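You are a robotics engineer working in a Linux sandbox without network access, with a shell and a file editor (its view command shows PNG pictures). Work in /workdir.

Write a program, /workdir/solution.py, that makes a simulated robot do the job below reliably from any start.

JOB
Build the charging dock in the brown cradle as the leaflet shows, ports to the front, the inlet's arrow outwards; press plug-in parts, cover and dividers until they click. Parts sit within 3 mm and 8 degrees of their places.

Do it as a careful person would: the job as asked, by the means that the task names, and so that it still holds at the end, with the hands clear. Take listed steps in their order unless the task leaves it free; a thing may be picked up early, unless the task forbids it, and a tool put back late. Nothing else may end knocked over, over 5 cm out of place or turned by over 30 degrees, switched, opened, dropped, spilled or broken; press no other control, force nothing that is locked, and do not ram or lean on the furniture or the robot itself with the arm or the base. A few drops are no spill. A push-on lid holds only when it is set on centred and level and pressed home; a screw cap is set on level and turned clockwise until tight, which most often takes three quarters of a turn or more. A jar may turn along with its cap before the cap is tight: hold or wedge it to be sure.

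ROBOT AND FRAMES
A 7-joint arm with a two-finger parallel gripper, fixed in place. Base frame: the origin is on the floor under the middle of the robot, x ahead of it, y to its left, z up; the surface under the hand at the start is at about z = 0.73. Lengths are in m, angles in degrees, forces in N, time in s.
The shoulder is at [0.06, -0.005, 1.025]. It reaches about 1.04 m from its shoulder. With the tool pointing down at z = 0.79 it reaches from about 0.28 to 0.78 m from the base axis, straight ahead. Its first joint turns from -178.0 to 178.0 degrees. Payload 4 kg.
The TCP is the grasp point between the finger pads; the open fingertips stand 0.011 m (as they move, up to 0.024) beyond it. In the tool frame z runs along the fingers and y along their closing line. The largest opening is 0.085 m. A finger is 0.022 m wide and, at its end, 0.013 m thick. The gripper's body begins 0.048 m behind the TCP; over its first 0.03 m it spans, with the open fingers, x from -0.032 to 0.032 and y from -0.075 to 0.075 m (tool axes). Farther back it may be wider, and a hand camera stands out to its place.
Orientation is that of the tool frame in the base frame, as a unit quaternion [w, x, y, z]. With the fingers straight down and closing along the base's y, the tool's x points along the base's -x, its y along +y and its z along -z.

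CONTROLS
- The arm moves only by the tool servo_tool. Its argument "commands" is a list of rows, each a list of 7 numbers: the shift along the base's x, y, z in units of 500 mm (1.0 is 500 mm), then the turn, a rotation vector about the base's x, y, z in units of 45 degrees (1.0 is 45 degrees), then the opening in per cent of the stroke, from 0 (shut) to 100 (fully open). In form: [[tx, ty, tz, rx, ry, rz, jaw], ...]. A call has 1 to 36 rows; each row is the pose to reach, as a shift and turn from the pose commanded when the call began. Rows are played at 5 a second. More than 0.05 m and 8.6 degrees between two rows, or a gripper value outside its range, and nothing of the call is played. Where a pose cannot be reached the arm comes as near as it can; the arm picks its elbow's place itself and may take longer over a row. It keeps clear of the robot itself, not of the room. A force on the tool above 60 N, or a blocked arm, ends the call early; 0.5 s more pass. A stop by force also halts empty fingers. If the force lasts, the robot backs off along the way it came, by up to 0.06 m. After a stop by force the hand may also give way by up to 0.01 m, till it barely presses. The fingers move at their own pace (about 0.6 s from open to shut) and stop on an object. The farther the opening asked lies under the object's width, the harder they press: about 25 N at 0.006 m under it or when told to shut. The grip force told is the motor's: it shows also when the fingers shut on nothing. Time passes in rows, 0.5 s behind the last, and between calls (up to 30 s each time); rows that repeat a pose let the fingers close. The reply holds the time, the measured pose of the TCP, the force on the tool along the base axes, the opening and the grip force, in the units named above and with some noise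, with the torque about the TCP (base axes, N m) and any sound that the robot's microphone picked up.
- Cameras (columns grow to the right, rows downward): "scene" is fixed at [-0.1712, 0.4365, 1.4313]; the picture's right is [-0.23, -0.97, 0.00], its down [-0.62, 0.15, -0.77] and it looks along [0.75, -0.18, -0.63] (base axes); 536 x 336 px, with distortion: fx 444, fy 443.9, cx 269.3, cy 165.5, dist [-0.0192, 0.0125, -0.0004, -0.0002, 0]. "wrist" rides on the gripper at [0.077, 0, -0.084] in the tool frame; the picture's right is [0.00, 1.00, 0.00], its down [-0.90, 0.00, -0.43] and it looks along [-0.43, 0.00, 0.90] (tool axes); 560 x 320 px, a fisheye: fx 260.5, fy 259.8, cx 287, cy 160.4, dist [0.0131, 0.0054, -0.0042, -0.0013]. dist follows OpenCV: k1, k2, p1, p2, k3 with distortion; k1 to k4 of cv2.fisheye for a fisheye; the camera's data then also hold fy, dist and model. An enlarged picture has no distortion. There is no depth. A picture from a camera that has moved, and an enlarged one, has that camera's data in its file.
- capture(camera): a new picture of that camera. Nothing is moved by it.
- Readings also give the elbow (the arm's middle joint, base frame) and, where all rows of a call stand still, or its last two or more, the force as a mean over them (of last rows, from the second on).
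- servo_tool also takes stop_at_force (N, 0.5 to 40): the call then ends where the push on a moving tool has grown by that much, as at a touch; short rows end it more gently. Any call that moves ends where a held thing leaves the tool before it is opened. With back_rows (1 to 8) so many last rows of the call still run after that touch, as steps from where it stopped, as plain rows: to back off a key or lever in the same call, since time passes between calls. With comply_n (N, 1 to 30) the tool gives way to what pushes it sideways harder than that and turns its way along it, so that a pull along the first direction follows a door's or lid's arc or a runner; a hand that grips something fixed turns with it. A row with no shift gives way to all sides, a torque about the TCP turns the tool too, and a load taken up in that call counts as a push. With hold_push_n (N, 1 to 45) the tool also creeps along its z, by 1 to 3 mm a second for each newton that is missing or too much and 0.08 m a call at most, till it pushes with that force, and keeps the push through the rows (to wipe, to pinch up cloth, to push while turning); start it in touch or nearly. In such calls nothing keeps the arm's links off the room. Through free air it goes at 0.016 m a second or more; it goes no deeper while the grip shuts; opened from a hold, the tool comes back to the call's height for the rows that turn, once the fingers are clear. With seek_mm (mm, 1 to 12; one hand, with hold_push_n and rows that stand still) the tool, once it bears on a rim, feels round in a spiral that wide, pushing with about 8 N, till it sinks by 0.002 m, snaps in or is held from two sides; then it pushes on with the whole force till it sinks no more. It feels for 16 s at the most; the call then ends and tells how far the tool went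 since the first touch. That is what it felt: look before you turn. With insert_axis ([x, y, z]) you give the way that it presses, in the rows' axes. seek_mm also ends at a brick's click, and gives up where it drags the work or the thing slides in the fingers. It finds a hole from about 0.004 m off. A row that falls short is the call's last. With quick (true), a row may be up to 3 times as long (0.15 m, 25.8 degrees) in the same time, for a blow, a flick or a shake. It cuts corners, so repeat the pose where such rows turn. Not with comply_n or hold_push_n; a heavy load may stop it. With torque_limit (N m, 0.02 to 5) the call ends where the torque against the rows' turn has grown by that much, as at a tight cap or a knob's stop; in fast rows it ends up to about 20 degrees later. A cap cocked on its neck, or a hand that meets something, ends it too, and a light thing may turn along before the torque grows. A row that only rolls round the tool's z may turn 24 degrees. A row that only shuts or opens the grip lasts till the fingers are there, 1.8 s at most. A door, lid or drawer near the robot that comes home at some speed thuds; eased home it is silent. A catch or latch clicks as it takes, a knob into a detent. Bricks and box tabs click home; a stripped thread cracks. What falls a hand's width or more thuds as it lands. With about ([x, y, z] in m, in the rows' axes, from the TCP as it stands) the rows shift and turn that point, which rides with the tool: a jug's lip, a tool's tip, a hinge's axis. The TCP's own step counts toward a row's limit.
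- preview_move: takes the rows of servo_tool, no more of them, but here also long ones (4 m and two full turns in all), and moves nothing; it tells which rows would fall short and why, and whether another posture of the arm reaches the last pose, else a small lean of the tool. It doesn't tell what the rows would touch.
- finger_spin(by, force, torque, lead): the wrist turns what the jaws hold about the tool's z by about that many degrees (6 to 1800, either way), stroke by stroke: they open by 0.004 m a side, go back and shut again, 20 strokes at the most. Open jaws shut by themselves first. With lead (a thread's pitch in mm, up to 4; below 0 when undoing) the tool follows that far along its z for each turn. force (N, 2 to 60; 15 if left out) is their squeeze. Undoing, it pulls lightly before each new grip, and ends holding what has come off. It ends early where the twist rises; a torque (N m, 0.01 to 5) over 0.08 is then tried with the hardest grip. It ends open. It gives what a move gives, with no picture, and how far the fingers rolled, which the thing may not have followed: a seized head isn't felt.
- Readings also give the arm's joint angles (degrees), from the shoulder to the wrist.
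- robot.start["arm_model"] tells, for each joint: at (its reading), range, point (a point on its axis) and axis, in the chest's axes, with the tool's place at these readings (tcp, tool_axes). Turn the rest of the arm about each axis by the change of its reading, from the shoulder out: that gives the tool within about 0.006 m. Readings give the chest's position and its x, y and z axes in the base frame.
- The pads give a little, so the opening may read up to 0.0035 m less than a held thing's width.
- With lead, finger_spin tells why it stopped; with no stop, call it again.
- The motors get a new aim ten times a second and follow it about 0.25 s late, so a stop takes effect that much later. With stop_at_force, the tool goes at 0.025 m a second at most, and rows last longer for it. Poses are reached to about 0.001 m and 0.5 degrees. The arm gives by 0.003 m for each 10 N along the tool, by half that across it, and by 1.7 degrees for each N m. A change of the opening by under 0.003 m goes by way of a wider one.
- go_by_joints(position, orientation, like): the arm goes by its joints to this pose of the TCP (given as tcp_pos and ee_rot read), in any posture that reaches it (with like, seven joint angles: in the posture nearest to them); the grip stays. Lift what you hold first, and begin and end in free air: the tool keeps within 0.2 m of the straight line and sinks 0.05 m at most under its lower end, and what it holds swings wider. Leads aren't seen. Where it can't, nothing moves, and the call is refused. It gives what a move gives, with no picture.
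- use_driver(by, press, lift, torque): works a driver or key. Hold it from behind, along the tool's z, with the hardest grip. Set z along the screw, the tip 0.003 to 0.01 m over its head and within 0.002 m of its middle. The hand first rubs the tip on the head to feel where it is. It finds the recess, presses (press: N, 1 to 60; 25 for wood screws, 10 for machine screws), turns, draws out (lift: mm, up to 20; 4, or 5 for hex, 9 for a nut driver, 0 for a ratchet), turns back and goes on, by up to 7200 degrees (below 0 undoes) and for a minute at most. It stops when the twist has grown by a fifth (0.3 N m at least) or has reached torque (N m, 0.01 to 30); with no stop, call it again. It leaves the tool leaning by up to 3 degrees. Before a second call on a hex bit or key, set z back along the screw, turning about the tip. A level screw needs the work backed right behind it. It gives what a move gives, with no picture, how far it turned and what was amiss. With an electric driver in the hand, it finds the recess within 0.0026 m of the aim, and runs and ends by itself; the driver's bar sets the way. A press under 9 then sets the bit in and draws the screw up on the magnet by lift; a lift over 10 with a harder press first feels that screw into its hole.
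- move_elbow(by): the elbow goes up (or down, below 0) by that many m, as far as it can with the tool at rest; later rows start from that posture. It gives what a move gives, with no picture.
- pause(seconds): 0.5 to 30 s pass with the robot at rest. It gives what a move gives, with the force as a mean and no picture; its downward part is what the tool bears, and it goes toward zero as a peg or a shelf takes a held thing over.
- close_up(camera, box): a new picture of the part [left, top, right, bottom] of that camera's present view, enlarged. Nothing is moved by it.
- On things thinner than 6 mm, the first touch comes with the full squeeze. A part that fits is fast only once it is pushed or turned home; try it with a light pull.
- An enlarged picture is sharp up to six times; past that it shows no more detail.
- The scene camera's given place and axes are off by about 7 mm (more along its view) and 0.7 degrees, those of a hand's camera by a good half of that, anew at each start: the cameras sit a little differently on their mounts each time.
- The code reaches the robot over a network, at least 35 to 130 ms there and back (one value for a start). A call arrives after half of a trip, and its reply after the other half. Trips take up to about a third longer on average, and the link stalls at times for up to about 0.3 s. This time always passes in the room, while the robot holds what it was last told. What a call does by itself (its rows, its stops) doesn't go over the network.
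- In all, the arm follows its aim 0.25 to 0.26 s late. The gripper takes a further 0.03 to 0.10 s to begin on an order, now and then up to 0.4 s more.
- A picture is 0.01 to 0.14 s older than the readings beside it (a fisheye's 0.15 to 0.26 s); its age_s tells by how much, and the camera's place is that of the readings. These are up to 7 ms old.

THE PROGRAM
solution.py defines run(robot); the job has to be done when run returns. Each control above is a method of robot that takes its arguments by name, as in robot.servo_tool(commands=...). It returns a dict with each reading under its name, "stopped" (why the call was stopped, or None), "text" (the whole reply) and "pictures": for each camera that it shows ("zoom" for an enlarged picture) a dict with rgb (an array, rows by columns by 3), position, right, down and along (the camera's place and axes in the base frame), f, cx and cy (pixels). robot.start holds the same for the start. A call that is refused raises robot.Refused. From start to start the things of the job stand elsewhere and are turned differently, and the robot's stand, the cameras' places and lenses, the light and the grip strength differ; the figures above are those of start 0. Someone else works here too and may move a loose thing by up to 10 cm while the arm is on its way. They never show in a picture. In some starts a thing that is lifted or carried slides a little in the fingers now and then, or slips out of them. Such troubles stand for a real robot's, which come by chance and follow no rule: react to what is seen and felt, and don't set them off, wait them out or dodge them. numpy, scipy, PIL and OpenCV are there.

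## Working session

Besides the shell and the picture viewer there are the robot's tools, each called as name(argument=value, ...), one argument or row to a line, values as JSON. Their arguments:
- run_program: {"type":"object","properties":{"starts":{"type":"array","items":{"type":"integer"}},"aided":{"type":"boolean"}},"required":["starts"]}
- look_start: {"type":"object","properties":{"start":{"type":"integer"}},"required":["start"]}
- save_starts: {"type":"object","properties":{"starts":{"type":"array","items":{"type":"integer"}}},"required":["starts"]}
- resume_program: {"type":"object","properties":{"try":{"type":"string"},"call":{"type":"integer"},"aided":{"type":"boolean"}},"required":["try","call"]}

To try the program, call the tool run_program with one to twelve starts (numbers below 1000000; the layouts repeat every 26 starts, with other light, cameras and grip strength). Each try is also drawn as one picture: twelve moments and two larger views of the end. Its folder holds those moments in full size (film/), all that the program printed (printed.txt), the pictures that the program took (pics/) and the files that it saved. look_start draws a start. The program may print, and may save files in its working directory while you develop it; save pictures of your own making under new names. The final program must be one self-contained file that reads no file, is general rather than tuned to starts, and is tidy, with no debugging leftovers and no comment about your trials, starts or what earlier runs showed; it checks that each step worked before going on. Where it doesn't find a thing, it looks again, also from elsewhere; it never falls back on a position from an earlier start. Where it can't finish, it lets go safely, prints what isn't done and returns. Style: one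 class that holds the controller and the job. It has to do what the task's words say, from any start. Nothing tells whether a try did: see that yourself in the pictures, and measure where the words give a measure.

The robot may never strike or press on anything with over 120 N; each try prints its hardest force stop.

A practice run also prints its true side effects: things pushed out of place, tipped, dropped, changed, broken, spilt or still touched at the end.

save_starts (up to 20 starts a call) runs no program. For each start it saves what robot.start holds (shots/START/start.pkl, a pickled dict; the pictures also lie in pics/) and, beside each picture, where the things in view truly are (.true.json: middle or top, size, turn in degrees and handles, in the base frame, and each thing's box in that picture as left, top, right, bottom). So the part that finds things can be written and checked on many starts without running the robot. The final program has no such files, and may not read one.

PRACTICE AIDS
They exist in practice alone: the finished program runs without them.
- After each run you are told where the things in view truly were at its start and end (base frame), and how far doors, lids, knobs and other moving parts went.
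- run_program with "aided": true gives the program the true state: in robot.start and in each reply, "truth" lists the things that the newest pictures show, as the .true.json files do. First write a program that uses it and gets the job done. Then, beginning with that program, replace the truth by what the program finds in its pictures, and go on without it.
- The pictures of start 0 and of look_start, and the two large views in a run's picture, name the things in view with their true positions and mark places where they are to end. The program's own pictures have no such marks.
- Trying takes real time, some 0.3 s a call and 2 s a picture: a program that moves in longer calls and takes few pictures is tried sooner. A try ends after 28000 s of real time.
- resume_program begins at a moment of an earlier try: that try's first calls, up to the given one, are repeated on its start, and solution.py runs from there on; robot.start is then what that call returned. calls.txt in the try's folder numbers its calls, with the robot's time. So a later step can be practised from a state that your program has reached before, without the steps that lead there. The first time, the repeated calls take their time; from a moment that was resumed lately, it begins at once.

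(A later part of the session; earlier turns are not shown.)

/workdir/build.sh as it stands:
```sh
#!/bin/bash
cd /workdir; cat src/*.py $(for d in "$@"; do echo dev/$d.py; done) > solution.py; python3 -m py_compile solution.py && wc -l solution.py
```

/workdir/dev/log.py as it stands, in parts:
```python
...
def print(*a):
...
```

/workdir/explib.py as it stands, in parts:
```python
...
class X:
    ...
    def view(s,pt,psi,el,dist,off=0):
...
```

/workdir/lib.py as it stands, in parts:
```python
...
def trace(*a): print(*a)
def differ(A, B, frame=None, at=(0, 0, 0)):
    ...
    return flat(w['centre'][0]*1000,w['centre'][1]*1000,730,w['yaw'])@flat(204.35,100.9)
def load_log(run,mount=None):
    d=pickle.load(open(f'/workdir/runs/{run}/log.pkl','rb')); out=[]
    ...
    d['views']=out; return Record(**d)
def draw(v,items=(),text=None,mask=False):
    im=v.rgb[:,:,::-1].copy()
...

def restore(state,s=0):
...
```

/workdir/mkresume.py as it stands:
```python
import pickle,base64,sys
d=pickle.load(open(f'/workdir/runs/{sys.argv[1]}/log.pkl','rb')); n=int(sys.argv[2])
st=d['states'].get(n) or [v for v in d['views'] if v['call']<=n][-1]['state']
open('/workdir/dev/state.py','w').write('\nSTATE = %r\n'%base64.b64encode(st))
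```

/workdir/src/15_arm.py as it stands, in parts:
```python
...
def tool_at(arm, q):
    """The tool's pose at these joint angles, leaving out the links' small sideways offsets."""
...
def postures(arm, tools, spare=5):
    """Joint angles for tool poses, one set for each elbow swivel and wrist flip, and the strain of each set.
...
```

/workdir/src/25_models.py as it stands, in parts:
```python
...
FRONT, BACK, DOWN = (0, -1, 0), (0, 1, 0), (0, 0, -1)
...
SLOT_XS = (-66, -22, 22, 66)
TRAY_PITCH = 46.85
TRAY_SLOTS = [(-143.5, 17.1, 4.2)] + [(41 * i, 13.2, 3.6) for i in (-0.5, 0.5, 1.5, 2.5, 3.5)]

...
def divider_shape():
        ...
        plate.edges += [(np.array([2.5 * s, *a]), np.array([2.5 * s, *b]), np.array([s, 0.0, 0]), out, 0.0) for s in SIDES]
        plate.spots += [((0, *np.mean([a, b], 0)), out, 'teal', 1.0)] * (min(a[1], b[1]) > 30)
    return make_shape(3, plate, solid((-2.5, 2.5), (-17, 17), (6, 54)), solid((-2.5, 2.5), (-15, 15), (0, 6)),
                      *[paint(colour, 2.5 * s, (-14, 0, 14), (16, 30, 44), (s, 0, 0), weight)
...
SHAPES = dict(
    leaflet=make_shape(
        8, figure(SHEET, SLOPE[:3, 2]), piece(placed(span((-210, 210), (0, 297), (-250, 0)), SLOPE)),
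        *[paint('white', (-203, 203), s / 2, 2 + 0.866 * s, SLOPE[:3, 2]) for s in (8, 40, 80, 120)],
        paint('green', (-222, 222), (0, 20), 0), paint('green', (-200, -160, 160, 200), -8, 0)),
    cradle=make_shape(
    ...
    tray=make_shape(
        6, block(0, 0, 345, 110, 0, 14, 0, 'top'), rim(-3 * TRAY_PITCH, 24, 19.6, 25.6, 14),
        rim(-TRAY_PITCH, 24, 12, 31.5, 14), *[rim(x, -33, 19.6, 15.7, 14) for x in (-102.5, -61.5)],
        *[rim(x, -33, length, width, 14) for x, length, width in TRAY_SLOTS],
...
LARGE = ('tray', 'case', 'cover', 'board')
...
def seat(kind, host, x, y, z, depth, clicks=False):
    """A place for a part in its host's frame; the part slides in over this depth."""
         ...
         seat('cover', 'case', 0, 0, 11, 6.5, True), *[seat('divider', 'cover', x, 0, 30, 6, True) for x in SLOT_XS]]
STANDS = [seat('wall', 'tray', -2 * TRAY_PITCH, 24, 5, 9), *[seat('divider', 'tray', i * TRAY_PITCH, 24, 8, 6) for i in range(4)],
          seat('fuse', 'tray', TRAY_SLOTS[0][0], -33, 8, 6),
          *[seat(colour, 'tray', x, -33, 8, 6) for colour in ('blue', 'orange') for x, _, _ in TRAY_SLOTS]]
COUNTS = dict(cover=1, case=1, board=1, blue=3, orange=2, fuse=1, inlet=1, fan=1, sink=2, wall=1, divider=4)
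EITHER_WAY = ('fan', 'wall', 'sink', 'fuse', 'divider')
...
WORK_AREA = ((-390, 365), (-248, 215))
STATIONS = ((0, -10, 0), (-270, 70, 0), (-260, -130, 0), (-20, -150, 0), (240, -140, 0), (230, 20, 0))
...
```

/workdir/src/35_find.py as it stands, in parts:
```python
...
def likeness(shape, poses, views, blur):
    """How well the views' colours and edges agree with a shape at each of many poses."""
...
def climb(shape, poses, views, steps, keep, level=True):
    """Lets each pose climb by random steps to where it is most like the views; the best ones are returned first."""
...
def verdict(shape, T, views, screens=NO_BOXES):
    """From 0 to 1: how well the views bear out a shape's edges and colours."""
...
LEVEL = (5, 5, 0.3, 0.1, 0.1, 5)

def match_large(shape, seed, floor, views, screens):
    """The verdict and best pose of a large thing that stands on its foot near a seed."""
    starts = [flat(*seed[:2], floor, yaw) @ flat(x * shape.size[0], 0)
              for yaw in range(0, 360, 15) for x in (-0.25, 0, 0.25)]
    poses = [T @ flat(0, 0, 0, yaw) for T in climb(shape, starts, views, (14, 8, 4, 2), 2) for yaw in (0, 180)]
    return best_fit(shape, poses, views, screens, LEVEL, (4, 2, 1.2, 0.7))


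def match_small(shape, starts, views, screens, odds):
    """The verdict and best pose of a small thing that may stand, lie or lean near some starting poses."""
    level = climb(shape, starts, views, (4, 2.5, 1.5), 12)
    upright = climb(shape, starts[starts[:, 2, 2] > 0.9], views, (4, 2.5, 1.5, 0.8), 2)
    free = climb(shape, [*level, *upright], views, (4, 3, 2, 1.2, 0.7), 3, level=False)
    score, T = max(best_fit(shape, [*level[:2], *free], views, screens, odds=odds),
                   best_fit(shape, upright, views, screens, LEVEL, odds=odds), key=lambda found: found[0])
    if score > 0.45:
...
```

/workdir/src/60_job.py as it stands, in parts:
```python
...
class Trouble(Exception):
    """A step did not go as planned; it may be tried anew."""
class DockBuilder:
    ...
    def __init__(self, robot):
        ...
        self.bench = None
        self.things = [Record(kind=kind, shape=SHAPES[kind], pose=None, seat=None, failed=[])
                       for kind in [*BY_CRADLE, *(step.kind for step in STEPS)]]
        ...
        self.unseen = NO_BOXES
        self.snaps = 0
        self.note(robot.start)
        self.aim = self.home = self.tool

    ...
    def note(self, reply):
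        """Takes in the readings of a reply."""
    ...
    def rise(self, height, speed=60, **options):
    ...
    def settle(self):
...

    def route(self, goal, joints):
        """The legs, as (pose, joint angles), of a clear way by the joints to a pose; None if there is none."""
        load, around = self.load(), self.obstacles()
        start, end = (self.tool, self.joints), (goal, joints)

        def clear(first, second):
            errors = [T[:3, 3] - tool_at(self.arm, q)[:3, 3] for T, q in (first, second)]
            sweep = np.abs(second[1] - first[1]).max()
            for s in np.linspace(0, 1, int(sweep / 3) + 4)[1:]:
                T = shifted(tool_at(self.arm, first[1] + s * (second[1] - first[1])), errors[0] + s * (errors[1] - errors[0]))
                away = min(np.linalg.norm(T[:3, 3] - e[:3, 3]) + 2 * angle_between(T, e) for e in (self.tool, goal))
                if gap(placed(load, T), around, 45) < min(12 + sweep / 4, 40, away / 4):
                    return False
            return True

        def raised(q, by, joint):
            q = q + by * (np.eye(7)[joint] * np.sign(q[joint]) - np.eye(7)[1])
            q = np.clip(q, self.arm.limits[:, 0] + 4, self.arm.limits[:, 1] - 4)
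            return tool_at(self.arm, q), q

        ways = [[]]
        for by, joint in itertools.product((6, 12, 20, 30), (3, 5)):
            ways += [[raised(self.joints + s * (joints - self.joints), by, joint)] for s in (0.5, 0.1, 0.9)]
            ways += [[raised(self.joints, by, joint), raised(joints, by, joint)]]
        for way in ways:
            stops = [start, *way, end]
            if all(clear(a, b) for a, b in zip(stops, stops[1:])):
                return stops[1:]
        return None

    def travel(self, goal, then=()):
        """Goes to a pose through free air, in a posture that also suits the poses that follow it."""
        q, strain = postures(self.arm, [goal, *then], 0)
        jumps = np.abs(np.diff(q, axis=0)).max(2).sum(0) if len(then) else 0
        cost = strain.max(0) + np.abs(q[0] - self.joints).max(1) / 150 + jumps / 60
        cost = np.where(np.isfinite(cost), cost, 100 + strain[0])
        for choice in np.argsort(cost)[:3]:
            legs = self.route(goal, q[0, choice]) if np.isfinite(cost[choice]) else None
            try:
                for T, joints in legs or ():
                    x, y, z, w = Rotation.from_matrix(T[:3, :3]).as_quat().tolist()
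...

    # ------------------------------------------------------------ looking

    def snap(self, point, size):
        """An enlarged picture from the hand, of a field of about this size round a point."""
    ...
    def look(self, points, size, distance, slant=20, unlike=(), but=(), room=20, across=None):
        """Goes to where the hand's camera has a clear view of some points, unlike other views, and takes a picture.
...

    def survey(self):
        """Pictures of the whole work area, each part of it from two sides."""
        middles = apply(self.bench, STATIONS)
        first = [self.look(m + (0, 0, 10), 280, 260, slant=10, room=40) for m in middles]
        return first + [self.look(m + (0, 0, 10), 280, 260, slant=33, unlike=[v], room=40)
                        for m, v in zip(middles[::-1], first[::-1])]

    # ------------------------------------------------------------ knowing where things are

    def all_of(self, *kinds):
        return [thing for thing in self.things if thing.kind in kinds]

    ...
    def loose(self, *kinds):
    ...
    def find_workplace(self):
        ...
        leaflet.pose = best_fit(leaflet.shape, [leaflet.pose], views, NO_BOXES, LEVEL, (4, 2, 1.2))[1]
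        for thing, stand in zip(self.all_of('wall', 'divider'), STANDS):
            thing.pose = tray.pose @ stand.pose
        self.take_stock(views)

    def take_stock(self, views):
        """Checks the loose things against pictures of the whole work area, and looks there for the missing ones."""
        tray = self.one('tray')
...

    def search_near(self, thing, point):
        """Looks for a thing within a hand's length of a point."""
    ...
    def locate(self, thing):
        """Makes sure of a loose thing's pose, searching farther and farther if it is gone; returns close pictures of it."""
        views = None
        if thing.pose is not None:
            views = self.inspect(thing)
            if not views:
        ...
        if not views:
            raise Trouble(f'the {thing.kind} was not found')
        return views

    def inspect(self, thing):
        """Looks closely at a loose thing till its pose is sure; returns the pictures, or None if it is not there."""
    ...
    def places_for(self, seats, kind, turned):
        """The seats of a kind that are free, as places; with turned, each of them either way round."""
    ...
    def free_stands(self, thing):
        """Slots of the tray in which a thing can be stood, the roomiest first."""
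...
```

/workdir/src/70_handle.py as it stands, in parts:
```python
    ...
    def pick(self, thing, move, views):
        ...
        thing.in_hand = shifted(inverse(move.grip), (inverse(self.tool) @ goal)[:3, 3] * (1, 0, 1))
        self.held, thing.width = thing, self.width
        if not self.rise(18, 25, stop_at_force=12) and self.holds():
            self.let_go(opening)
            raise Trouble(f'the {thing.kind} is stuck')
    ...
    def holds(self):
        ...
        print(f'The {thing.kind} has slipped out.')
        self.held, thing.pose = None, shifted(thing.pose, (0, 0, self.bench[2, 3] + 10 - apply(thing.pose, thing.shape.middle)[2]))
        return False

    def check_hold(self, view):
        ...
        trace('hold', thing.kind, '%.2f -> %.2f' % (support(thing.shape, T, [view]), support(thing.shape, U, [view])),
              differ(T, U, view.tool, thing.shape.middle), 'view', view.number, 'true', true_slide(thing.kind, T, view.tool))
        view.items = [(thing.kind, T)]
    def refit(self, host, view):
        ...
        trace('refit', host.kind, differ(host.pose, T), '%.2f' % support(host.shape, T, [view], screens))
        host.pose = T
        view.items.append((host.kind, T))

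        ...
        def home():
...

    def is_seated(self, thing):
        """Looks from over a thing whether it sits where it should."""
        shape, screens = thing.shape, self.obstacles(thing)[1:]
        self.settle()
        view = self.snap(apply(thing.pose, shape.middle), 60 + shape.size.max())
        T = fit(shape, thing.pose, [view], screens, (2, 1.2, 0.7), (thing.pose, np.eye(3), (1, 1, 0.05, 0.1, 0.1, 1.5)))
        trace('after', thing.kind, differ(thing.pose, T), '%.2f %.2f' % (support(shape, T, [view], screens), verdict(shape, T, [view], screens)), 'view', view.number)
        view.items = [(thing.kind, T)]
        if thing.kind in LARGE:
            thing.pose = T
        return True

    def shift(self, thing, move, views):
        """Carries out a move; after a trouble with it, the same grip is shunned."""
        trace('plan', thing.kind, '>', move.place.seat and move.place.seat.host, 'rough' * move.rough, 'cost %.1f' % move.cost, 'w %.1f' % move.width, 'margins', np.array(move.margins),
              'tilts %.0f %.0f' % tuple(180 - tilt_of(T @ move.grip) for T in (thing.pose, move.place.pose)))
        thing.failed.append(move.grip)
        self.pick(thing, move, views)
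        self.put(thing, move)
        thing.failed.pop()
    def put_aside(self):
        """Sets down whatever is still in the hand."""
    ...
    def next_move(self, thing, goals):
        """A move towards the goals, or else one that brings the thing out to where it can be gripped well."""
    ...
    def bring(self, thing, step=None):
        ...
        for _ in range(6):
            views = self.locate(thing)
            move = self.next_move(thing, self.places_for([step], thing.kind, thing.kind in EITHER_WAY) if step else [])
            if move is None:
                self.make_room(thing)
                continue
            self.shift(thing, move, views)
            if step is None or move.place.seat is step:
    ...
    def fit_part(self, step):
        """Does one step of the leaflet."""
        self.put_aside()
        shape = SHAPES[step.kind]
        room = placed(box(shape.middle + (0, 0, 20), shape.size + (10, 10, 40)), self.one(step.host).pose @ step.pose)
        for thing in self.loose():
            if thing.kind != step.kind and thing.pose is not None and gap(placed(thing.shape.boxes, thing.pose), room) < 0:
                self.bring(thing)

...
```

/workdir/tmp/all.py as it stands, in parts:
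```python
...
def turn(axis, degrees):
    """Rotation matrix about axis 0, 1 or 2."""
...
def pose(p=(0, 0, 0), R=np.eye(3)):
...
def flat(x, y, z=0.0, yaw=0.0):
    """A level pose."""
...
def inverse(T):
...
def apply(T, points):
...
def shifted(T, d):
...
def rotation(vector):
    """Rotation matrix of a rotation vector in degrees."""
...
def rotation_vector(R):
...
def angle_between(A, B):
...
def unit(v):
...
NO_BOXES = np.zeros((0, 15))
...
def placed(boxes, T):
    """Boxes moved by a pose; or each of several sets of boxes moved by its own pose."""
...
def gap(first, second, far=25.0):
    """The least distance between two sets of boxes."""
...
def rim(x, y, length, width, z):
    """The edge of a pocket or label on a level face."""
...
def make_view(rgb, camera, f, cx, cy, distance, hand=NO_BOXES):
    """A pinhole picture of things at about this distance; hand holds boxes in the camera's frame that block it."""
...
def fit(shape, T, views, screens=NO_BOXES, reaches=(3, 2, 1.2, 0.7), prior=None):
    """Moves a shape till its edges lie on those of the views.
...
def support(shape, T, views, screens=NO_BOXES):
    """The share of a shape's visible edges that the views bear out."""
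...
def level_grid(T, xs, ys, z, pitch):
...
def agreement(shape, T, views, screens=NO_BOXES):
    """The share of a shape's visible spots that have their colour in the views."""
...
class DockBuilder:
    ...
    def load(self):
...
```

```bash
cd /workdir && python3 - <<'E'
f='src/25_models.py'
s=open(f).read()
s=s.replace("""        plate.spots += [((0, *np.mean([a, b], 0)), out, 'teal', 1.0)] * (min(a[1], b[1]) > 30)
""","""        if min(a[1], b[1]) > 30:
            plate.spots.append(((0, *np.mean([a, b], 0)), out, 'teal', 1.0))
""")
open(f,'w').write(s)
E
cat > t22.py <<'E'
from lib import *
d=load_log('014_start0'); sh=SHAPES['divider']
for p in [(101,102),(153,154),(158,159),(155,),(160,)]:
    vs=[d.views[n] for n in p]; v=vs[-1]; b=restore(v.log['state'],0)
    t=[t for t in b.things if t.pose is not None and t.kind=='divider' and np.linalg.norm(apply(t.pose,sh.middle)-v.log['point'])<25][0]
    sc,U=best_fit(sh,[t.pose],vs,b.obstacles(t)[1:]); print(p,'%.2f'%sc,differ(t.pose,U),differ(b.one('tray').pose,U), '%.2f'%agreement(sh,U,vs))
    if len(p)>1:
        area = level_grid(flat(*t.pose[:2,3], b.bench[2, 3]), *[(-38,38)] * 2, 0, 2)
        print('   seek',[('%.2f'%s,differ(U,T)) for s,T in b.seek('divider',1,vs,area,t)])
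vs=d.views[:13]; b=restore(d.views[14].log['state'],0)
for v in vs: v.camera=v.tool@b.mount
for t in b.all_of('wall','divider'):
    sc,U=best_fit(t.shape,[t.pose],vs,b.boxes_of_things(t),(1,1,.5,2,3,2)); print(t.kind,'%.2f'%sc,differ(b.one('tray').pose,U))
for t in b.all_of('divider'): t.pose=None
print([('%.2f'%s,differ(b.one('tray').pose,T)) for s,T in b.seek('divider',4,vs,level_grid(b.bench,*WORK_AREA,0,3))])
E
python3 t22.py
```

```text
(101, 102) 0.78 (0.2 -0.3 -0.4 | -0.6 -0.3 1.0) (0.5 23.7 7.8 | -0.4 -0.2 0.6) 0.84
   seek []
(153, 154) 0.88 (-1.1 -0.1 0.0 | -0.1 1.2 0.1) (93.5 23.7 8.0 | 0.1 0.2 -0.0) 0.93
   seek []
(158, 159) 0.84 (0.4 0.3 -0.1 | 1.1 -0.8 -0.3) (94.1 24.2 8.6 | 0.3 -0.3 -0.8) 0.91
   seek []
(155,) 0.79 (-1.0 0.7 -0.1 | 1.5 1.6 0.3) (93.6 24.7 7.9 | 2.0 0.2 0.1) 0.76
(160,) 0.82 (-0.0 -1.6 -2.5 | -1.3 0.3 0.5) (94.0 22.5 6.5 | -1.4 0.1 -0.1) 0.77
wall 0.95 (-94.0 24.0 4.8 | 0.2 -0.1 -0.0)
divider 0.84 (-0.0 23.8 8.0 | 0.3 0.1 -0.4)
divider 0.83 (47.3 23.9 8.0 | 0.2 -0.4 0.2)
divider 0.85 (94.0 23.8 7.9 | -0.0 -0.0 -0.0)
divider 0.84 (141.5 24.1 7.8 | 0.1 -0.6 -0.0)
[('0.56', '(143.7 58.1 33.2 | 91.9 -1.2 2.3)'), ('0.34', '(72.2 64.0 52.1 | 120.1 -116.0 11.9)'), ('0.33', '(49.3 67.1 55.4 | -119.3 -120.1 -16.0)'), ('0.25', '(198.8 30.0 50.8 | -172.0 -32.2 19.9)')]
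```

```bash
cd /workdir && python3 - <<'E'
def sub(f,a,b):
    s=open(f).read(); assert s.count(a)==1,(f,a,s.count(a)); open(f,'w').write(s.replace(a,b))
f='src/25_models.py'
sub(f,"TRAY_PITCH = 46.85\n","")
sub(f,"rim(-3 * TRAY_PITCH, 24, 19.6, 25.6, 14)","rim(-140.7, 24, 19.6, 25.6, 14)")
sub(f,"rim(-TRAY_PITCH, 24, 12, 31.5, 14)","rim(-46.9, 24, 12, 31.5, 14)")
sub(f,"seat('wall', 'tray', -2 * TRAY_PITCH, 24, 5, 9), *[seat('divider', 'tray', i * TRAY_PITCH, 24, 8, 6) for i in range(4)]","seat('wall', 'tray', -94, 24, 5, 9), *[seat('divider', 'tray', 47 * i, 24, 8, 6) for i in range(4)]")
open('src/35_find.py','a').write('''

def match_held(shape, T, view):
    """The verdict and pose of a held thing that may have slid down or turned between the pads."""
    across = view.tool[:3, 1]
    sideways = unit(np.cross(across, DOWN))
    axes, pads = np.column_stack([sideways, across, np.cross(sideways, across)]), apply(view.tool, (0, 0, 12))
    tried = np.array([pose(pads + axes @ (x, 0, z), rotation(angle * across)) @ pose(-pads) @ T
                      for x in (-3, 0, 3) for z in range(-3, 13) for angle in range(-27, 28, 3)])
    scores, found = likeness(shape, tried, [view], 0.8), []
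    for U in tried[np.argsort(-scores)[:10]]:
        U = fit(shape, U, [view], NO_BOXES, (1.2, 0.7, 0.5), (U, axes, (0.7, 0.2, 1.5, 0.3, 2, 0.3)))
        aside = (apply(U @ inverse(T), pads) - pads) @ sideways
        found.append((verdict(shape, U, [view]) - 0.01 * abs(aside) - 0.002 * angle_between(T, U), U))
    return max(found, key=lambda f: f[0])
''')
E
cat > t24.py <<'E'
from lib import *
import re
rng=np.random.default_rng(1); rows=[]
for run in ('014_start0','014_start3','014_start5'):
    d=load_log(run); nums=[int(x) for x in re.findall(r' hold .* view (\d+)',open(f'runs/{run}/trace.txt').read())]
    for n in nums:
        v=d.views[n]; kind,H=v.log['held']; sh=SHAPES[kind]; T=v.tool@H
        ax=v.tool[:3,:3]; pads=apply(v.tool,(0,0,12)); side=unit(np.cross(ax[:,1],DOWN)); down=np.cross(side,ax[:,1])
        U0=fit(sh,T,[v],NO_BOXES,(2,1.2,0.7),(T,ax,(0.5,0.2,0.5,0.5,2,0.5))); v0=verdict(sh,U0,[v]); t0=time.time()
        s1,U1=match_held(sh,T,v); o='%s %d %-6s stay %.2f free %.2f %s'%(run[-1],n,kind,v0,s1,differ(T,U1,v.tool,sh.middle))
        for dz,dx,a in ((rng.uniform(2,7),0,0),(rng.uniform(0,5),rng.uniform(-3,3),rng.uniform(-15,15))):
            B=inverse(pose(pads+dz*down+dx*side,rotation(a*ax[:,1]))@pose(-pads))@T
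            vb=verdict(sh,fit(sh,B,[v],NO_BOXES,(2,1.2,0.7),(B,ax,(0.5,0.2,0.5,0.5,2,0.5))),[v]); s,U=match_held(sh,B,v)
            e=ax.T@(apply(U,(0,0,0))-apply(T,(0,0,0))); r=ax[:,1]@rotation_vector(U[:3,:3]@T[:3,:3].T)
            o+=' | %.0f,%.0f,%3.0f: %.2f>%.2f err %4.1f %4.1f %3.0f'%(dz,dx,a,vb,s,e[0],e[2],r)
        print(o,flush=True)
print(time.time()-t0)
E
python3 t24.py
```

```text
0 19 case   stay 0.71 free 0.70 (-1.0 0.1 0.3 | 0.1 -0.1 -0.1) | 5,0,  0: 0.57>0.70 err -1.1  0.2  -0 | 5,-2, 13: 0.43>0.65 err -1.1  0.3  -0
0 24 board  stay 0.85 free 0.85 (0.1 0.1 0.5 | -0.3 -0.2 0.4) | 4,0,  0: 0.58>0.85 err  0.0  0.5  -0 | 2,2, -3: 0.67>0.83 err  0.1  0.4  -0
0 29 fan    stay 0.46 free 0.45 (3.2 0.1 -4.5 | -0.1 16.6 0.1) | 5,0,  0: 0.15>0.43 err  9.6 -7.4  18 | 0,2,  1: 0.44>0.47 err  5.4 -3.5  12
0 34 wall   stay 0.83 free 0.84 (-1.9 0.2 3.8 | 0.1 -6.3 0.1) | 4,0,  0: 0.80>0.85 err -1.3 -0.4  -1 | 4,-1, -1: 0.79>0.84 err -2.8  1.0  -8
0 39 inlet  stay 0.43 free 0.49 (-2.4 0.1 3.2 | -0.0 2.1 0.0) | 3,0,  0: 0.44>0.48 err -1.9  3.1   2 | 2,-2, -7: 0.35>0.44 err -1.3  1.8   1
0 44 sink   stay 0.37 free 0.36 (0.2 0.1 -0.0 | 0.0 0.6 0.0) | 6,0,  0: 0.20>0.37 err  0.1  0.1   0 | 1,-0, 14: 0.27>0.34 err  0.2  0.1   0
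0 49 sink   stay 0.75 free 0.60 (-1.1 0.0 0.2 | -0.0 8.7 0.0) | 7,0,  0: 0.50>0.61 err  5.3 -1.5  27 | 4,0, -7: 0.63>0.64 err  7.4 -3.7  28
0 54 fuse   stay 0.60 free 0.54 (-2.8 0.0 4.9 | -0.0 3.7 0.0) | 3,0,  0: 0.27>0.60 err -0.3 -5.9  -8 | 5,0,-12: 0.00>0.57 err -0.3 -5.8  -8
0 59 blue   stay 0.58 free 0.55 (-3.0 -0.0 1.9 | 0.0 -6.2 -0.0) | 5,0,  0: 0.11>0.59 err -2.5  2.5  -2 | 4,1, 13: 0.00>0.57 err -2.0  2.2  -1
0 65 orange stay 0.68 free 0.62 (-2.0 0.0 2.9 | 0.0 -1.4 -0.0) | 2,0,  0: 0.68>0.60 err -2.4  4.5   1 | 3,-0,-13: 0.00>0.61 err -1.9  3.6   1
0 73 blue   stay 0.83 free 0.82 (0.3 -0.0 0.8 | 0.1 -0.3 -0.1) | 5,0,  0: 0.00>0.82 err  0.2  0.8  -0 | 4,1, -7: 0.00>0.81 err  0.1  1.0  -0
0 77 blue   stay 0.68 free 0.67 (-2.8 0.0 3.6 | 0.0 1.2 -0.0) | 6,0,  0: 0.00>0.68 err -2.3  3.4   1 | 3,0,  8: 0.00>0.65 err -2.1  3.3   2
0 85 blue   stay 0.81 free 0.81 (-0.5 0.0 0.2 | -0.0 -0.7 0.0) | 3,0,  0: 0.00>0.81 err -0.6  0.2  -1 | 4,1,  9: 0.00>0.80 err -1.0  0.8  -1
0 89 blue   stay 0.63 free 0.64 (-0.7 0.1 0.8 | -0.0 -0.5 0.0) | 3,0,  0: 0.60>0.66 err -0.7  0.6  -1 | 4,-2,-13: 0.00>0.62 err  0.8 -1.9  -1
0 94 orange stay 0.71 free 0.66 (-1.7 0.2 2.7 | 0.0 2.6 0.1) | 6,0,  0: 0.26>0.64 err -2.3  3.7   2 | 4,2, -1: 0.22>0.69 err -1.3  2.7   2
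0 99 cover  stay 0.68 free 0.67 (-0.4 0.1 0.6 | -0.0 -0.2 0.2) | 3,0,  0: 0.54>0.67 err -0.4  0.6  -0 | 0,1,  7: 0.68>0.66 err -0.5  0.7  -0bash:  4890 Killed                     python3 t24.py
```

```bash
cd /workdir && python3 - <<'E'
s=open('lib.py').read()
a=s.index("def load_log"); b=s.index("def draw")
s=s[:a]+'''class _Lazy:
    def __init__(s,L,mount): s.L=L; s.mount=mount
    def __len__(s): return len(s.L)
    def __getitem__(s,i):
        if isinstance(i,slice): return [s[k] for k in range(len(s.L))[i]]
        l=s.L[i]; rgb=cv2.imdecode(l['png'],1); v=make_view(rgb,l['tool']@(l['mount'] if s.mount is None else s.mount),l['f'],*l['middle'],l['distance'],l['hand'])
        v.rgb=rgb; v.tool=l['tool']; v.log=l; v.number=i; return v
def load_log(run,mount=None):
    d=pickle.load(open(f'/workdir/runs/{run}/log.pkl','rb')); d['views']=_Lazy(d['views'],mount); return Record(**d)
'''+s[b:]
open('lib.py','w').write(s)
E
python3 show.py 014_start0 29,34,39,44,49,54,59,65 4 0.7
```

```text
(no output)
```

View /workdir/tmp/a.png

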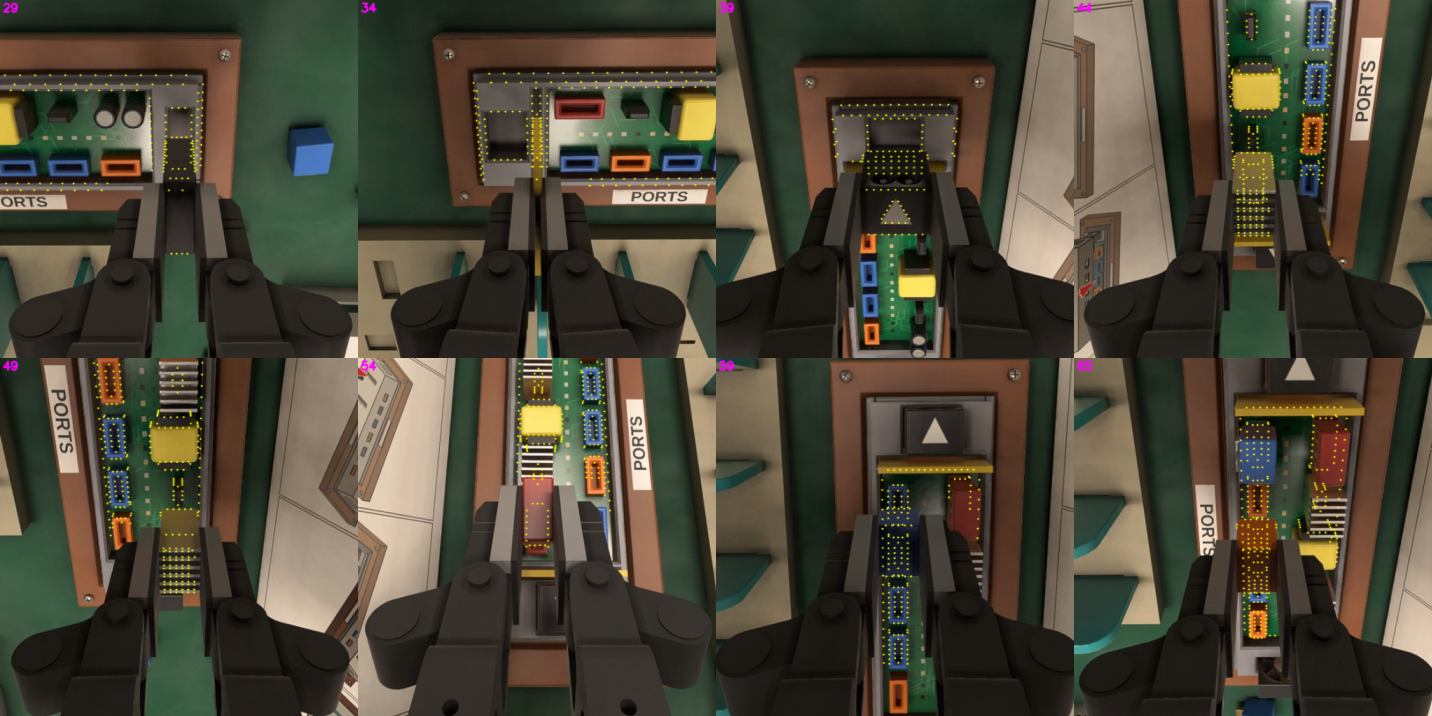

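```bash
cd /workdir && grep -h " after " runs/014*/trace.txt | awk '{k=$3; s=$(NF-3); v=$(NF-2); gsub(/[()]/,""); printf "%s %s/%s(%s,%s,%s) ", k,s,v,$4,$5,$10; if (NR%4==0) print ""}'; echo; grep -h " hover " runs/014*/trace.txt | awk '{printf "%s %s ",$3,$5}'; echo;  grep -h " refit " runs/014*/trace.txt | awk '{printf "%s %s ",$3,$NF}'; grep -h "!!" runs/014_start[03]/trace.txt | grep -v "divider\|refused" | head
```

```text
case 0.75/0.83(0.4,0.6,0.0) board 0.81/0.87(0.2,0.6,-0.3) fan 0.76/0.65(-0.0,-0.2,0.4) wall 0.74/0.88(-0.4,-0.7,0.2) 
inlet 0.65/0.64(0.7,0.7,0.5) sink 0.64/0.75(0.2,-0.5,-0.1) sink 0.83/0.84(0.8,0.2,-0.2) fuse 0.81/0.72(1.3,0.3,-0.2) 
blue 0.80/0.65(-0.6,0.5,-0.5) orange 0.79/0.86(-0.5,0.2,0.5) blue 0.81/0.85(-0.1,-0.2,0.6) blue 0.84/0.50(0.3,0.0,0.4) 
orange 0.75/0.86(0.7,-0.1,-0.1) cover 0.93/0.88(0.8,0.0,-0.1) case 0.74/0.83(-0.5,-0.2,0.3) board 0.79/0.87(-0.2,0.2,-0.3) 
fan 0.74/0.54(-0.3,-0.4,0.3) wall 0.79/0.89(-0.5,0.1,-0.1) inlet 0.75/0.59(0.3,0.6,0.6) sink 0.64/0.77(-0.1,-0.0,-0.1) 
sink 0.57/0.73(-0.2,0.2,-0.2) fuse 0.79/0.81(0.1,0.7,-0.0) case 0.78/0.86(0.0,0.1,0.2) board 0.84/0.90(0.5,1.0,-0.3) 
fan 0.72/0.43(-0.5,-0.6,-0.2) wall 0.68/0.85(-1.2,-0.2,-0.8) inlet 0.66/0.57(-0.4,0.1,0.7) sink 0.83/0.84(-0.5,-0.1,0.1) 
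sink 0.81/0.84(0.7,-0.2,0.2) fuse 0.83/0.89(-0.6,0.9,-0.3) blue 0.83/0.59(-1.0,0.4,0.2) orange 0.83/0.89(0.4,-0.3,-0.1) 
blue 0.81/0.62(0.2,0.1,0.8) blue 0.82/0.62(0.0,-1.2,0.3) orange 0.82/0.89(0.2,0.6,0.1) cover 0.86/0.83(-0.3,0.1,-0.1) 
case 0.76/0.73(-0.3,-0.1,-0.2) board 0.70/0.82(-0.1,0.6,0.1) fan 0.74/0.42(0.5,-0.5,-0.5) wall 0.72/0.86(-0.2,-0.9,0.3) 
inlet 0.81/0.65(0.0,0.0,0.3) sink 0.89/0.87(0.5,-0.4,-0.5) sink 0.84/0.85(0.4,0.1,0.1) fuse 0.76/0.84(0.1,0.9,0.9) 

fan 0.76 case 0.82 board 0.87 fan 0.73 wall 0.89 inlet 0.83 sink 0.90 sink 0.90 fuse 0.77 blue 0.81 orange 0.91 blue 0.84 blue 0.93 blue 0.89 blue 0.83 blue 0.92 blue 0.89 orange 0.91 cover 0.88 divider 0.00 divider 0.00 sink 0.91 fuse 0.89 blue 0.80 case 0.82 board 0.88 board 0.88 fan 0.81 wall 0.89 inlet 0.90 sink 0.92 sink 0.92 fuse 0.89 blue 0.89 blue 0.83 blue 0.93 blue 0.88 blue 0.83 blue 0.87 blue 0.85 blue 0.87 blue 0.84 blue 0.91 orange 0.92 orange 0.87 fuse 0.88 case 0.81 board 0.89 fan 0.67 fan 0.83 wall 0.89 inlet 0.91 sink 0.91 sink 0.90 fuse 0.88 blue 0.91 blue 0.91 blue 0.91 orange 0.91 blue 0.84 blue 0.91 blue 0.91 blue 0.92 blue 0.89 blue 0.91 orange 0.91 orange 0.91 cover 0.89 divider 0.00 divider 0.00 divider 0.00 divider 0.00 divider 0.00 divider 0.00 divider 0.00 divider 0.00 divider 0.00 blue 0.82 case 0.85 board 0.87 fan 0.72 wall 0.89 inlet 0.49 sink 0.90 sink 0.92 fuse 0.89 blue 0.91 blue 0.93 
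cradle 0.82 case 0.86 case 0.81 case 0.81 case 0.71 board 0.81 board 0.82 board 0.79 board 0.76 board 0.80 tray 0.85 board 0.79 tray 0.86 board 0.73 board 0.72 case 0.00 tray 0.82 cradle 0.81 case 0.47 case 0.78 case 0.85 case 0.76 board 0.84 board 0.81 board 0.78 tray 0.12 tray 0.02 tray 0.07 tray 0.04 tray 0.81 cradle 0.73 case 0.86 case 0.86 case 0.86 case 0.75 board 0.82 board 0.77 board 0.79 tray 0.85 board 0.87 board 0.80 tray 0.87 board 0.76 tray 0.86 board 0.72 tray 0.88 board 0.74 case 0.00 cradle 0.81 case 0.68 case 0.78 case 0.86 case 0.77 board 0.86 board 0.83 board 0.76 tray 0.78 
```

```bash
cd /workdir && python3 - <<'E'
def sub(f,a,b):
    s=open(f).read(); assert s.count(a)==1,(f,a,s.count(a)); open(f,'w').write(s.replace(a,b))
def between(f,a,b,new):
    s=open(f).read(); i=s.index(a); j=s.index(b,i); open(f,'w').write(s[:i]+new+s[j:])
f='src/60_job.py'
between(f,"    def route(self","    # ------------------------------------------------------------ looking",'''    def route(self, goal, joints):
        """The legs, as (pose, joint angles), of a clear way by the joints to a pose; None if there is none."""
        load, around = self.load(), self.obstacles()

        def path(first, second, count):
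            errors = [T[:3, 3] - tool_at(self.arm, q)[:3, 3] for T, q in (first, second)]
            return [(shifted(tool_at(self.arm, q), error), q)
                    for error, q in zip(np.linspace(*errors, count), np.linspace(first[1], second[1], count))]

        def clear(first, second):
            sweep = np.abs(second[1] - first[1]).max()
            for T, _ in path(first, second, int(sweep / 3) + 4)[1:]:
                away = min(np.linalg.norm(T[:3, 3] - e[:3, 3]) + 2 * angle_between(T, e) for e in (self.tool, goal))
                if gap(placed(load, T), around, 45) < min(12 + sweep / 4, 40, away / 4):
                    return False
            return True

        def legs(first, second):
            stops = path(first, second, 13)
            points = np.array([T[:3, 3] for T, _ in stops])
            swing = np.linalg.norm(points - np.linspace(points[0], points[-1], 13), axis=1).max()
            if swing < 150 and points[:, 2].min() > points[[0, -1], 2].min() - 25:
                return [second]
            return legs(first, stops[6]) + legs(stops[6], second)

        def raised(q, by, joint):
            q = q + by * (np.eye(7)[joint] * np.sign(q[joint]) - np.eye(7)[1])
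            q = np.clip(q, self.arm.limits[:, 0] + 4, self.arm.limits[:, 1] - 4)
            return tool_at(self.arm, q), q

        ways = [[]]
        for by, joint in itertools.product((6, 12, 20, 30), (3, 5)):
            ways += [[raised(self.joints + s * (joints - self.joints), by, joint)] for s in (0.5, 0.1, 0.9)]
            ways += [[raised(self.joints, by, joint), raised(joints, by, joint)]]
        for way in ways:
            pairs = list(itertools.pairwise([(self.tool, self.joints), *way, (goal, joints)]))
            if all(clear(*pair) for pair in pairs):
                return [leg for pair in pairs for leg in legs(*pair)]
        return None

    def swing(self, goal, joints):
        """Goes by the joints to a pose, in the posture nearest to some joint angles."""
        x, y, z, w = Rotation.from_matrix(goal[:3, :3]).as_quat().tolist()
        reply = self.note(self.robot.go_by_joints(
            position=(goal[:3, 3] / 1000).tolist(), orientation=[w, x, y, z], like=joints.tolist()))
        self.aim = self.tool if reply['stopped'] else pose(goal[:3, 3], self.tool[:3, :3])
        if reply['stopped']:
            self.rise(15)
            raise Trouble('the arm was stopped on its way: ' + reply['stopped'])

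    def travel(self, goal, then=()):
        """Goes to a pose through free air, in a posture that also suits the poses that follow it."""
        q, strain = postures(self.arm, [goal, *then], 0)
        jumps = np.abs(np.diff(q, axis=0)).max(2).sum(0) if len(then) else 0
        cost = strain.max(0) + np.abs(q[0] - self.joints).max(1) / 150 + jumps / 60
        cost = np.where(np.isfinite(cost), cost, 100 + strain[0])
        choices = [q[0, i] for i in np.argsort(cost)[:4] if np.isfinite(cost[i])]
        for second_try, joints in itertools.product((False, True), choices):
            if second_try and joints is choices[0] and self.tool[2, 3] < self.home[2, 3]:
                self.rise(60, stop_at_force=10)
            legs = self.route(goal, joints)
            try:
                for leg in legs or ():
                    self.swing(*leg)
            except self.robot.Refused as refusal:
                print('The arm refused a way:', refusal)
                trace('refused', self.joints, leg[1].round(), leg[0][:3, 3].round())
                continue
            if legs:
                return
        raise Trouble('there is no clear way for the arm')

''')
between(f,"    def survey(self","    # ------------------------------------------------------------ knowing",'''    def survey(self):
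        """Pictures of the whole work area, each part of it from two sides that differ from those of the last time."""
        middles = apply(self.bench, STATIONS) + (0, 0, 10)
        views = [[view] for view in self.surveyed] or [[] for _ in STATIONS]
        order = range(len(STATIONS))
        for i, slant in [(i, 10) for i in order] + [(i, 33) for i in order[::-1]]:
            views[i].append(self.look(middles[i], 280, 260, slant, views[i], room=40))
        self.surveyed = [Record(camera=v[-1].camera, tool=v[-1].tool) for v in views]
        return [view for pair in views for view in pair[-2:]]

''')
sub(f,"        self.snaps = 0\n","        self.snaps = 0\n        self.surveyed = []\n")
sub(f,"pose=None, seat=None, failed=[])","pose=None, seat=None, fell=False, failed=[])")
sub(f,'''        for thing, stand in zip(self.all_of('wall', 'divider'), STANDS):
            thing.pose = tray.pose @ stand.pose
        self.take_stock(views)
''','''        self.take_stock(views)
        if any(thing.pose is None for thing in self.things):
            self.take_stock(self.survey())
''')
between(f,"    def take_stock(self","    def search_near(",'''    def find_tray(self, views):
        """Brings the tray's pose up to date from pictures of the whole work area."""
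        tray = self.one('tray')
        found = [best_fit(tray.shape, [tray.pose], views, self.boxes_of_things(tray), LEVEL, (4, 2, 1.2, 0.7))]
        if found[0][0] < 0.7:
            found += self.seek('tray', 1, views, level_grid(self.bench, *WORK_AREA, 0, 6), tray, *self.loose())
        trace('tray', *['%.2f %s' % (score, differ(tray.pose, T)) for score, T in found])
        tray.pose = max(found, key=lambda f: f[0])[1]

    def take_stock(self, views):
        """Checks the loose things against pictures of the whole work area, and looks there for the missing ones."""
        self.find_tray(views)
        for thing in self.loose():
            guesses = [] if thing.pose is None else [thing.pose]
            if thing.kind in ('wall', 'divider'):
                guesses += [place.pose for place in self.free_stands(thing)]
            if guesses:
                score, T = best_fit(thing.shape, guesses, views, self.boxes_of_things(thing), (1, 1, 0.5, 2, 3, 2))
                thing.pose = T if score > 0.55 else None
        for kind in COUNTS:
            missing = [thing for thing in self.loose(kind) if thing.pose is None]
            found = self.seek(kind, len(missing), views, level_grid(self.bench, *WORK_AREA, 0, 3)) if missing else ()
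            for thing, (score, T) in zip(missing, found):
                trace('found', kind, '%.2f' % score, apply(T, thing.shape.middle).round())
                thing.pose = T if score > 0.45 else None
            for view in views:
                view.layers.clear()

''')
sub(f,'''            raise Trouble(f'the {thing.kind} was not found')
        return views
''','''            raise Trouble(f'the {thing.kind} was not found')
        return views
''')
sub(f,'''        views = None
        if thing.pose is not None:
            views = self.inspect(thing)''','''        views, thing.fell = None, False
        if thing.pose is not None:
            views = self.inspect(thing)''')

f='src/35_find.py'
between(f,"def match_large(","def match_small(",'''def match_large(shape, seed, floor, views, screens):
    """The verdict and best pose of a large thing that stands on its foot, or else leans, near a seed."""
    starts = [flat(*seed[:2], floor, yaw) @ flat(x * shape.size[0], 0)
              for yaw in range(0, 360, 15) for x in (-0.25, 0, 0.25)]
    poses = [T @ flat(0, 0, 0, yaw) for T in climb(shape, starts, views, (14, 8, 4, 2), 2) for yaw in (0, 180)]
    level = best_fit(shape, poses, views, screens, LEVEL, (4, 2, 1.2, 0.7))
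    if not 0.15 < level[0] < 0.72:
        return level
    tipped = [pose(T[:3, 3] + (0, 0, 12), T[:3, :3] @ turn(0, roll) @ turn(1, pitch))
              for T in (level[1], level[1] @ flat(0, 0, 0, 180)) for roll in (-25, 0, 25) for pitch in (-12, 0, 12)]
    poses = [T @ flat(0, 0, 0, yaw) for T in climb(shape, tipped, views, (10, 8, 5, 3, 2), 2, level=False) for yaw in (0, 180)]
    return max(level, best_fit(shape, poses, views, screens, reaches=(4, 2, 1.2, 0.7), odds=lambda T: 0.92), key=lambda f: f[0])


''')
s=open(f).read(); open(f,'w').write(s[:s.index("\n\ndef match_held")])

f='src/70_handle.py'
sub(f,'''        self.held, thing.pose = None, shifted(thing.pose, (0, 0, self.bench[2, 3] + 10 - apply(thing.pose, thing.shape.middle)[2]))
''','''        self.held, thing.fell = None, True
        thing.pose = shifted(thing.pose, (0, 0, self.bench[2, 3] + 10 - apply(thing.pose, thing.shape.middle)[2]))
''')
sub(f,'''        self.held, thing.width = thing, self.width
''','''        self.held, thing.width = thing, self.width
        thing.first = self.snap(apply(thing.pose, thing.shape.middle) - (0, 0, 15), 130).number
''')
sub(f,"'view', view.number, 'true'","'view', thing.first, view.number, 'true'")
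between(f,"    def is_seated(","    def shift(",'''    def is_seated(self, thing):
        """Looks from over a thing, and in doubt from the sides, whether it sits where it should."""
        shape, screens, size = thing.shape, self.obstacles(thing)[1:], 60 + thing.shape.size.max()
        middle = apply(thing.pose, shape.middle)
        self.settle()
        views = [self.snap(middle, size)]
        while True:
            score, T = best_fit(shape, [thing.pose], views, screens, (1, 1, 0.05, 0.1, 0.1, 1.5))
            trace('after', thing.kind, differ(thing.pose, T), '%.2f %.2f' % (support(shape, T, views, screens), score), 'view', views[-1].number)
            views[-1].items = [(thing.kind, T)]
            near = np.linalg.norm(T[:3, 3] - thing.pose[:3, 3]) < 2.5 and angle_between(T, thing.pose) < 5
            if near and score > 0.35 and support(shape, T, views, screens) > 0.5:
                thing.pose = T if thing.kind in LARGE else thing.pose
                return True
            if len(views) == 3:
                return False
            views.append(self.look(apply(thing.pose, shape.hull), size, 200, 20, views, [thing]))

''')
sub(f,'''        self.put_aside()
        shape = SHAPES[step.kind]
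''','''        self.put_aside()
        for thing in self.loose():
            if thing.fell:
                self.locate(thing)
        shape = SHAPES[step.kind]
''')
sub(f,'''            views = self.locate(thing)
            move = self.next_move(thing, self.places_for([step], thing.kind, thing.kind in EITHER_WAY) if step else [])
''','''            views = self.locate(thing)
            goals = self.places_for([step], thing.kind, thing.kind in EITHER_WAY) if step else []
            if any(np.abs(apply(thing.pose, thing.shape.hull) - apply(g.pose, thing.shape.hull)).max() < 1.5 for g in goals):
                return
            move = self.next_move(thing, goals)
''')
sub(f,'''        host.pose = T
        view.items''','''        if host.kind == 'tray' and support(host.shape, T, [view], screens) < 0.3:
            self.find_tray(self.survey())
            raise Trouble('the tray was not where it had been')
        host.pose = T
        view.items''')
E
grep -n "pairwise" -r src | head -2; cat > t25.py <<'E'
from lib import *
d=load_log('014_start0'); vs=d.views[:13]; b=restore(d.views[14].log['state'],0)
for v in vs: v.camera=v.tool@b.mount
old={id(t):t.pose for t in b.things}
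for t in b.loose(): t.pose=None
tr=b.one('tray'); tr.pose=tr.pose@flat(60,30,0,15)
t0=time.time(); b.take_stock(vs); print(time.time()-t0)
for t in b.all_of('wall','divider','tray'): print(t.kind,t.pose is not None and differ(old[id(tr)],t.pose))
E
python3 t25.py
```

```text
src/60_job.py:126:            pairs = list(itertools.pairwise([(self.tool, self.joints), *way, (goal, joints)]))
tray 0.23 (-1.0 -0.4 -0.2 | 0.0 0.0 -0.2) 0.92 (-65.7 -13.4 -0.1 | 0.0 0.0 -15.0)
found cover 0.89 [686.  75. 748.]
found case 0.89 [449. 517. 738.]
found board 0.84 [808. 141. 739.]
found blue 0.85 [714. 232. 737.]
found blue 0.81 [510. 189. 743.]
found blue 0.79 [570. 140. 738.]
found orange 0.89 [724. 182. 743.]
found orange 0.86 [342. 323. 743.]
found fuse 0.81 [508. 631. 742.]
found inlet 0.81 [343. 528. 743.]
found fan 0.66 [619. 368. 753.]
found sink 0.84 [647. 218. 744.]
found sink 0.70 [455. 209. 744.]
116.20198631286621
tray (0.0 0.1 -0.1 | 0.0 0.0 -0.0)
wall (-93.9 23.9 4.8 | -0.2 -0.2 179.9)
divider (-0.0 23.8 7.9 | 0.2 -0.4 179.6)
divider (47.4 24.1 8.0 | 0.8 0.8 -179.7)
divider (93.9 23.8 7.9 | -0.0 0.1 -0.1)
divider (141.6 24.1 7.8 | 0.1 -0.6 -0.0)
```

```bash
cd /workdir && python3 mkresume.py 014_start0 613 && ./build.sh log state && (timeout 560 python3 sim.py 4 6 7 8 9 10 11 12 > tmp/s1.txt & timeout 560 python3 sim.py 13 14 15 16 17 18 19 5 > tmp/s2.txt; wait; cat tmp/s1.txt tmp/s2.txt | sed 's/ [0-9]*s)/)/g')
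```

```text
1791 solution.py
4 blue>table(2 w18 t1/0 m6/6) blue>tray(1 w18 t1/0 m6/6) board>case(6 w20 t15/15 m6/6) inlet>table(6 w24 t60/60 m3/6) blue>tray(6 w18 t60/30 m6/6) blue>tray(6 w18 t31/30 m3/6)
6 inlet>table(4 w19 t45/45 m6/6) blue>tray(6 w18 t45/45 m6/6) orange>tray(8 w18 t15/75 m3/6) blue>tray(6 w18 t18/60 m6/6) blue>tray(7 w18 t15/75 m6/6)
7 fan>table(1 w10 t0/0 m6/6) board>case(10 w20 t45/45 m3/6) sink>table(2 w26 t0/0 m6/6) sink>board(13 w18 t45/45 m3/6) blue>tray(5 w18 t49/30 m3/6) blue>table(4 w18 t17/15 m3/6) blue>tray(5 w18 t60/30 m6/6) blue>table(2 w20 t0/0 m6/6) blue>tray(5 w18 t60/30 m6/6)
8 fan>table(1 w30 t0/0 m6/6) case>cradle(7 w53 t15/15 m2/6) board>table(7 w20 t30/30 m2/2) blue>tray(5 w18 t15/75 m6/6) orange>board(5 w14 t15/15 m6/3) blue>tray(9 w18 t45/45 m6/6) blue>tray(6 w18 t30/60 m6/6)
9 fan>table(1 w10 t0/0 m6/6) orange>tray(1 w18 t1/0 m6/6) blue>tray(7 w18 t33/45 m6/6) board>case(6 w20 t15/15 m6/6) blue>table(3 w20 t19/15 m6/6) blue>tray(6 w18 t45/45 m6/6) blue>table(2 w18 t12/0 m6/6) blue>tray(5 w18 t60/30 m6/6)
10 blue>tray(6 w18 t50/30 m2/6) orange>table(2 w20 t8/0 m6/6) inlet>table(7 ROUGH w26 t45/45 m6/6) orange>tray(8 w18 t15/75 m6/3) blue>tray(7 w18 t30/60 m6/6) blue>table(2 w18 t3/0 m6/6) blue>tray(6 w18 t45/45 m6/6) orange>table(6 w20 t3/0 m2/6) orange>tray(7 w18 t30/60 m6/6)
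13 fuse>tray(2 w11 t0/0 m6/6) orange>tray(1 w18 t1/0 m6/6) board>case(7 w20 t0/0 m6/6) blue>table(2 w18 t0/0 m6/6) blue>tray(6 w18 t45/45 m6/6) blue>tray(5 w18 t48/30 m6/6) blue>tray(5 w18 t48/30 m6/6)
14 sink>table(1 w18 t0/0 m6/6) fuse>table(2 w22 t1/0 m6/6) fuse>tray(6 w22 t60/30 m6/6) blue>table(2 w20 t12/0 m6/6) blue>tray(5 w18 t60/30 m6/6) blue>tray(4 w18 t49/30 m6/6) blue>tray(4 w18 t39/15 m3/6)
15 fan>table(1 w10 t0/0 m6/6) sink>table(1 w18 t0/0 m6/6) board>table(5 w20 t15/15 m2/2) blue>tray(4 w18 t48/30 m6/6) blue>table(3 w20 t12/0 m3/6) blue>tray(5 w18 t60/30 m6/6) blue>tray(4 w18 t48/30 m6/6)
16 blue>tray(9 w18 t29/60 m2/6) board>case(8 w20 t30/30 m6/6) inlet>case(7 w24 t45/45 m3/6) blue>tray(6 w18 t13/75 m6/6) blue>tray(4 w18 t47/30 m6/6)
17 inlet>table(6 ROUGH w27 t15/15 m3/6) blue>tray(5 w18 t75/15 m6/6) blue>table(2 w20 t12/0 m6/6) blue>tray(5 w18 t15/75 m6/6) blue>tray(5 w18 t18/60 m6/6)
18 sink>table(2 w18 t15/15 m6/6) orange>tray(2 w18 t1/0 m6/6) board>case(10 w24 t45/45 m6/6) blue>tray(4 w18 t18/60 m6/6) orange>tray(4 w18 t29/30 m6/6) blue>tray(5 w18 t3/75 m6/6) blue>tray(4 w18 t3/75 m6/6)
```

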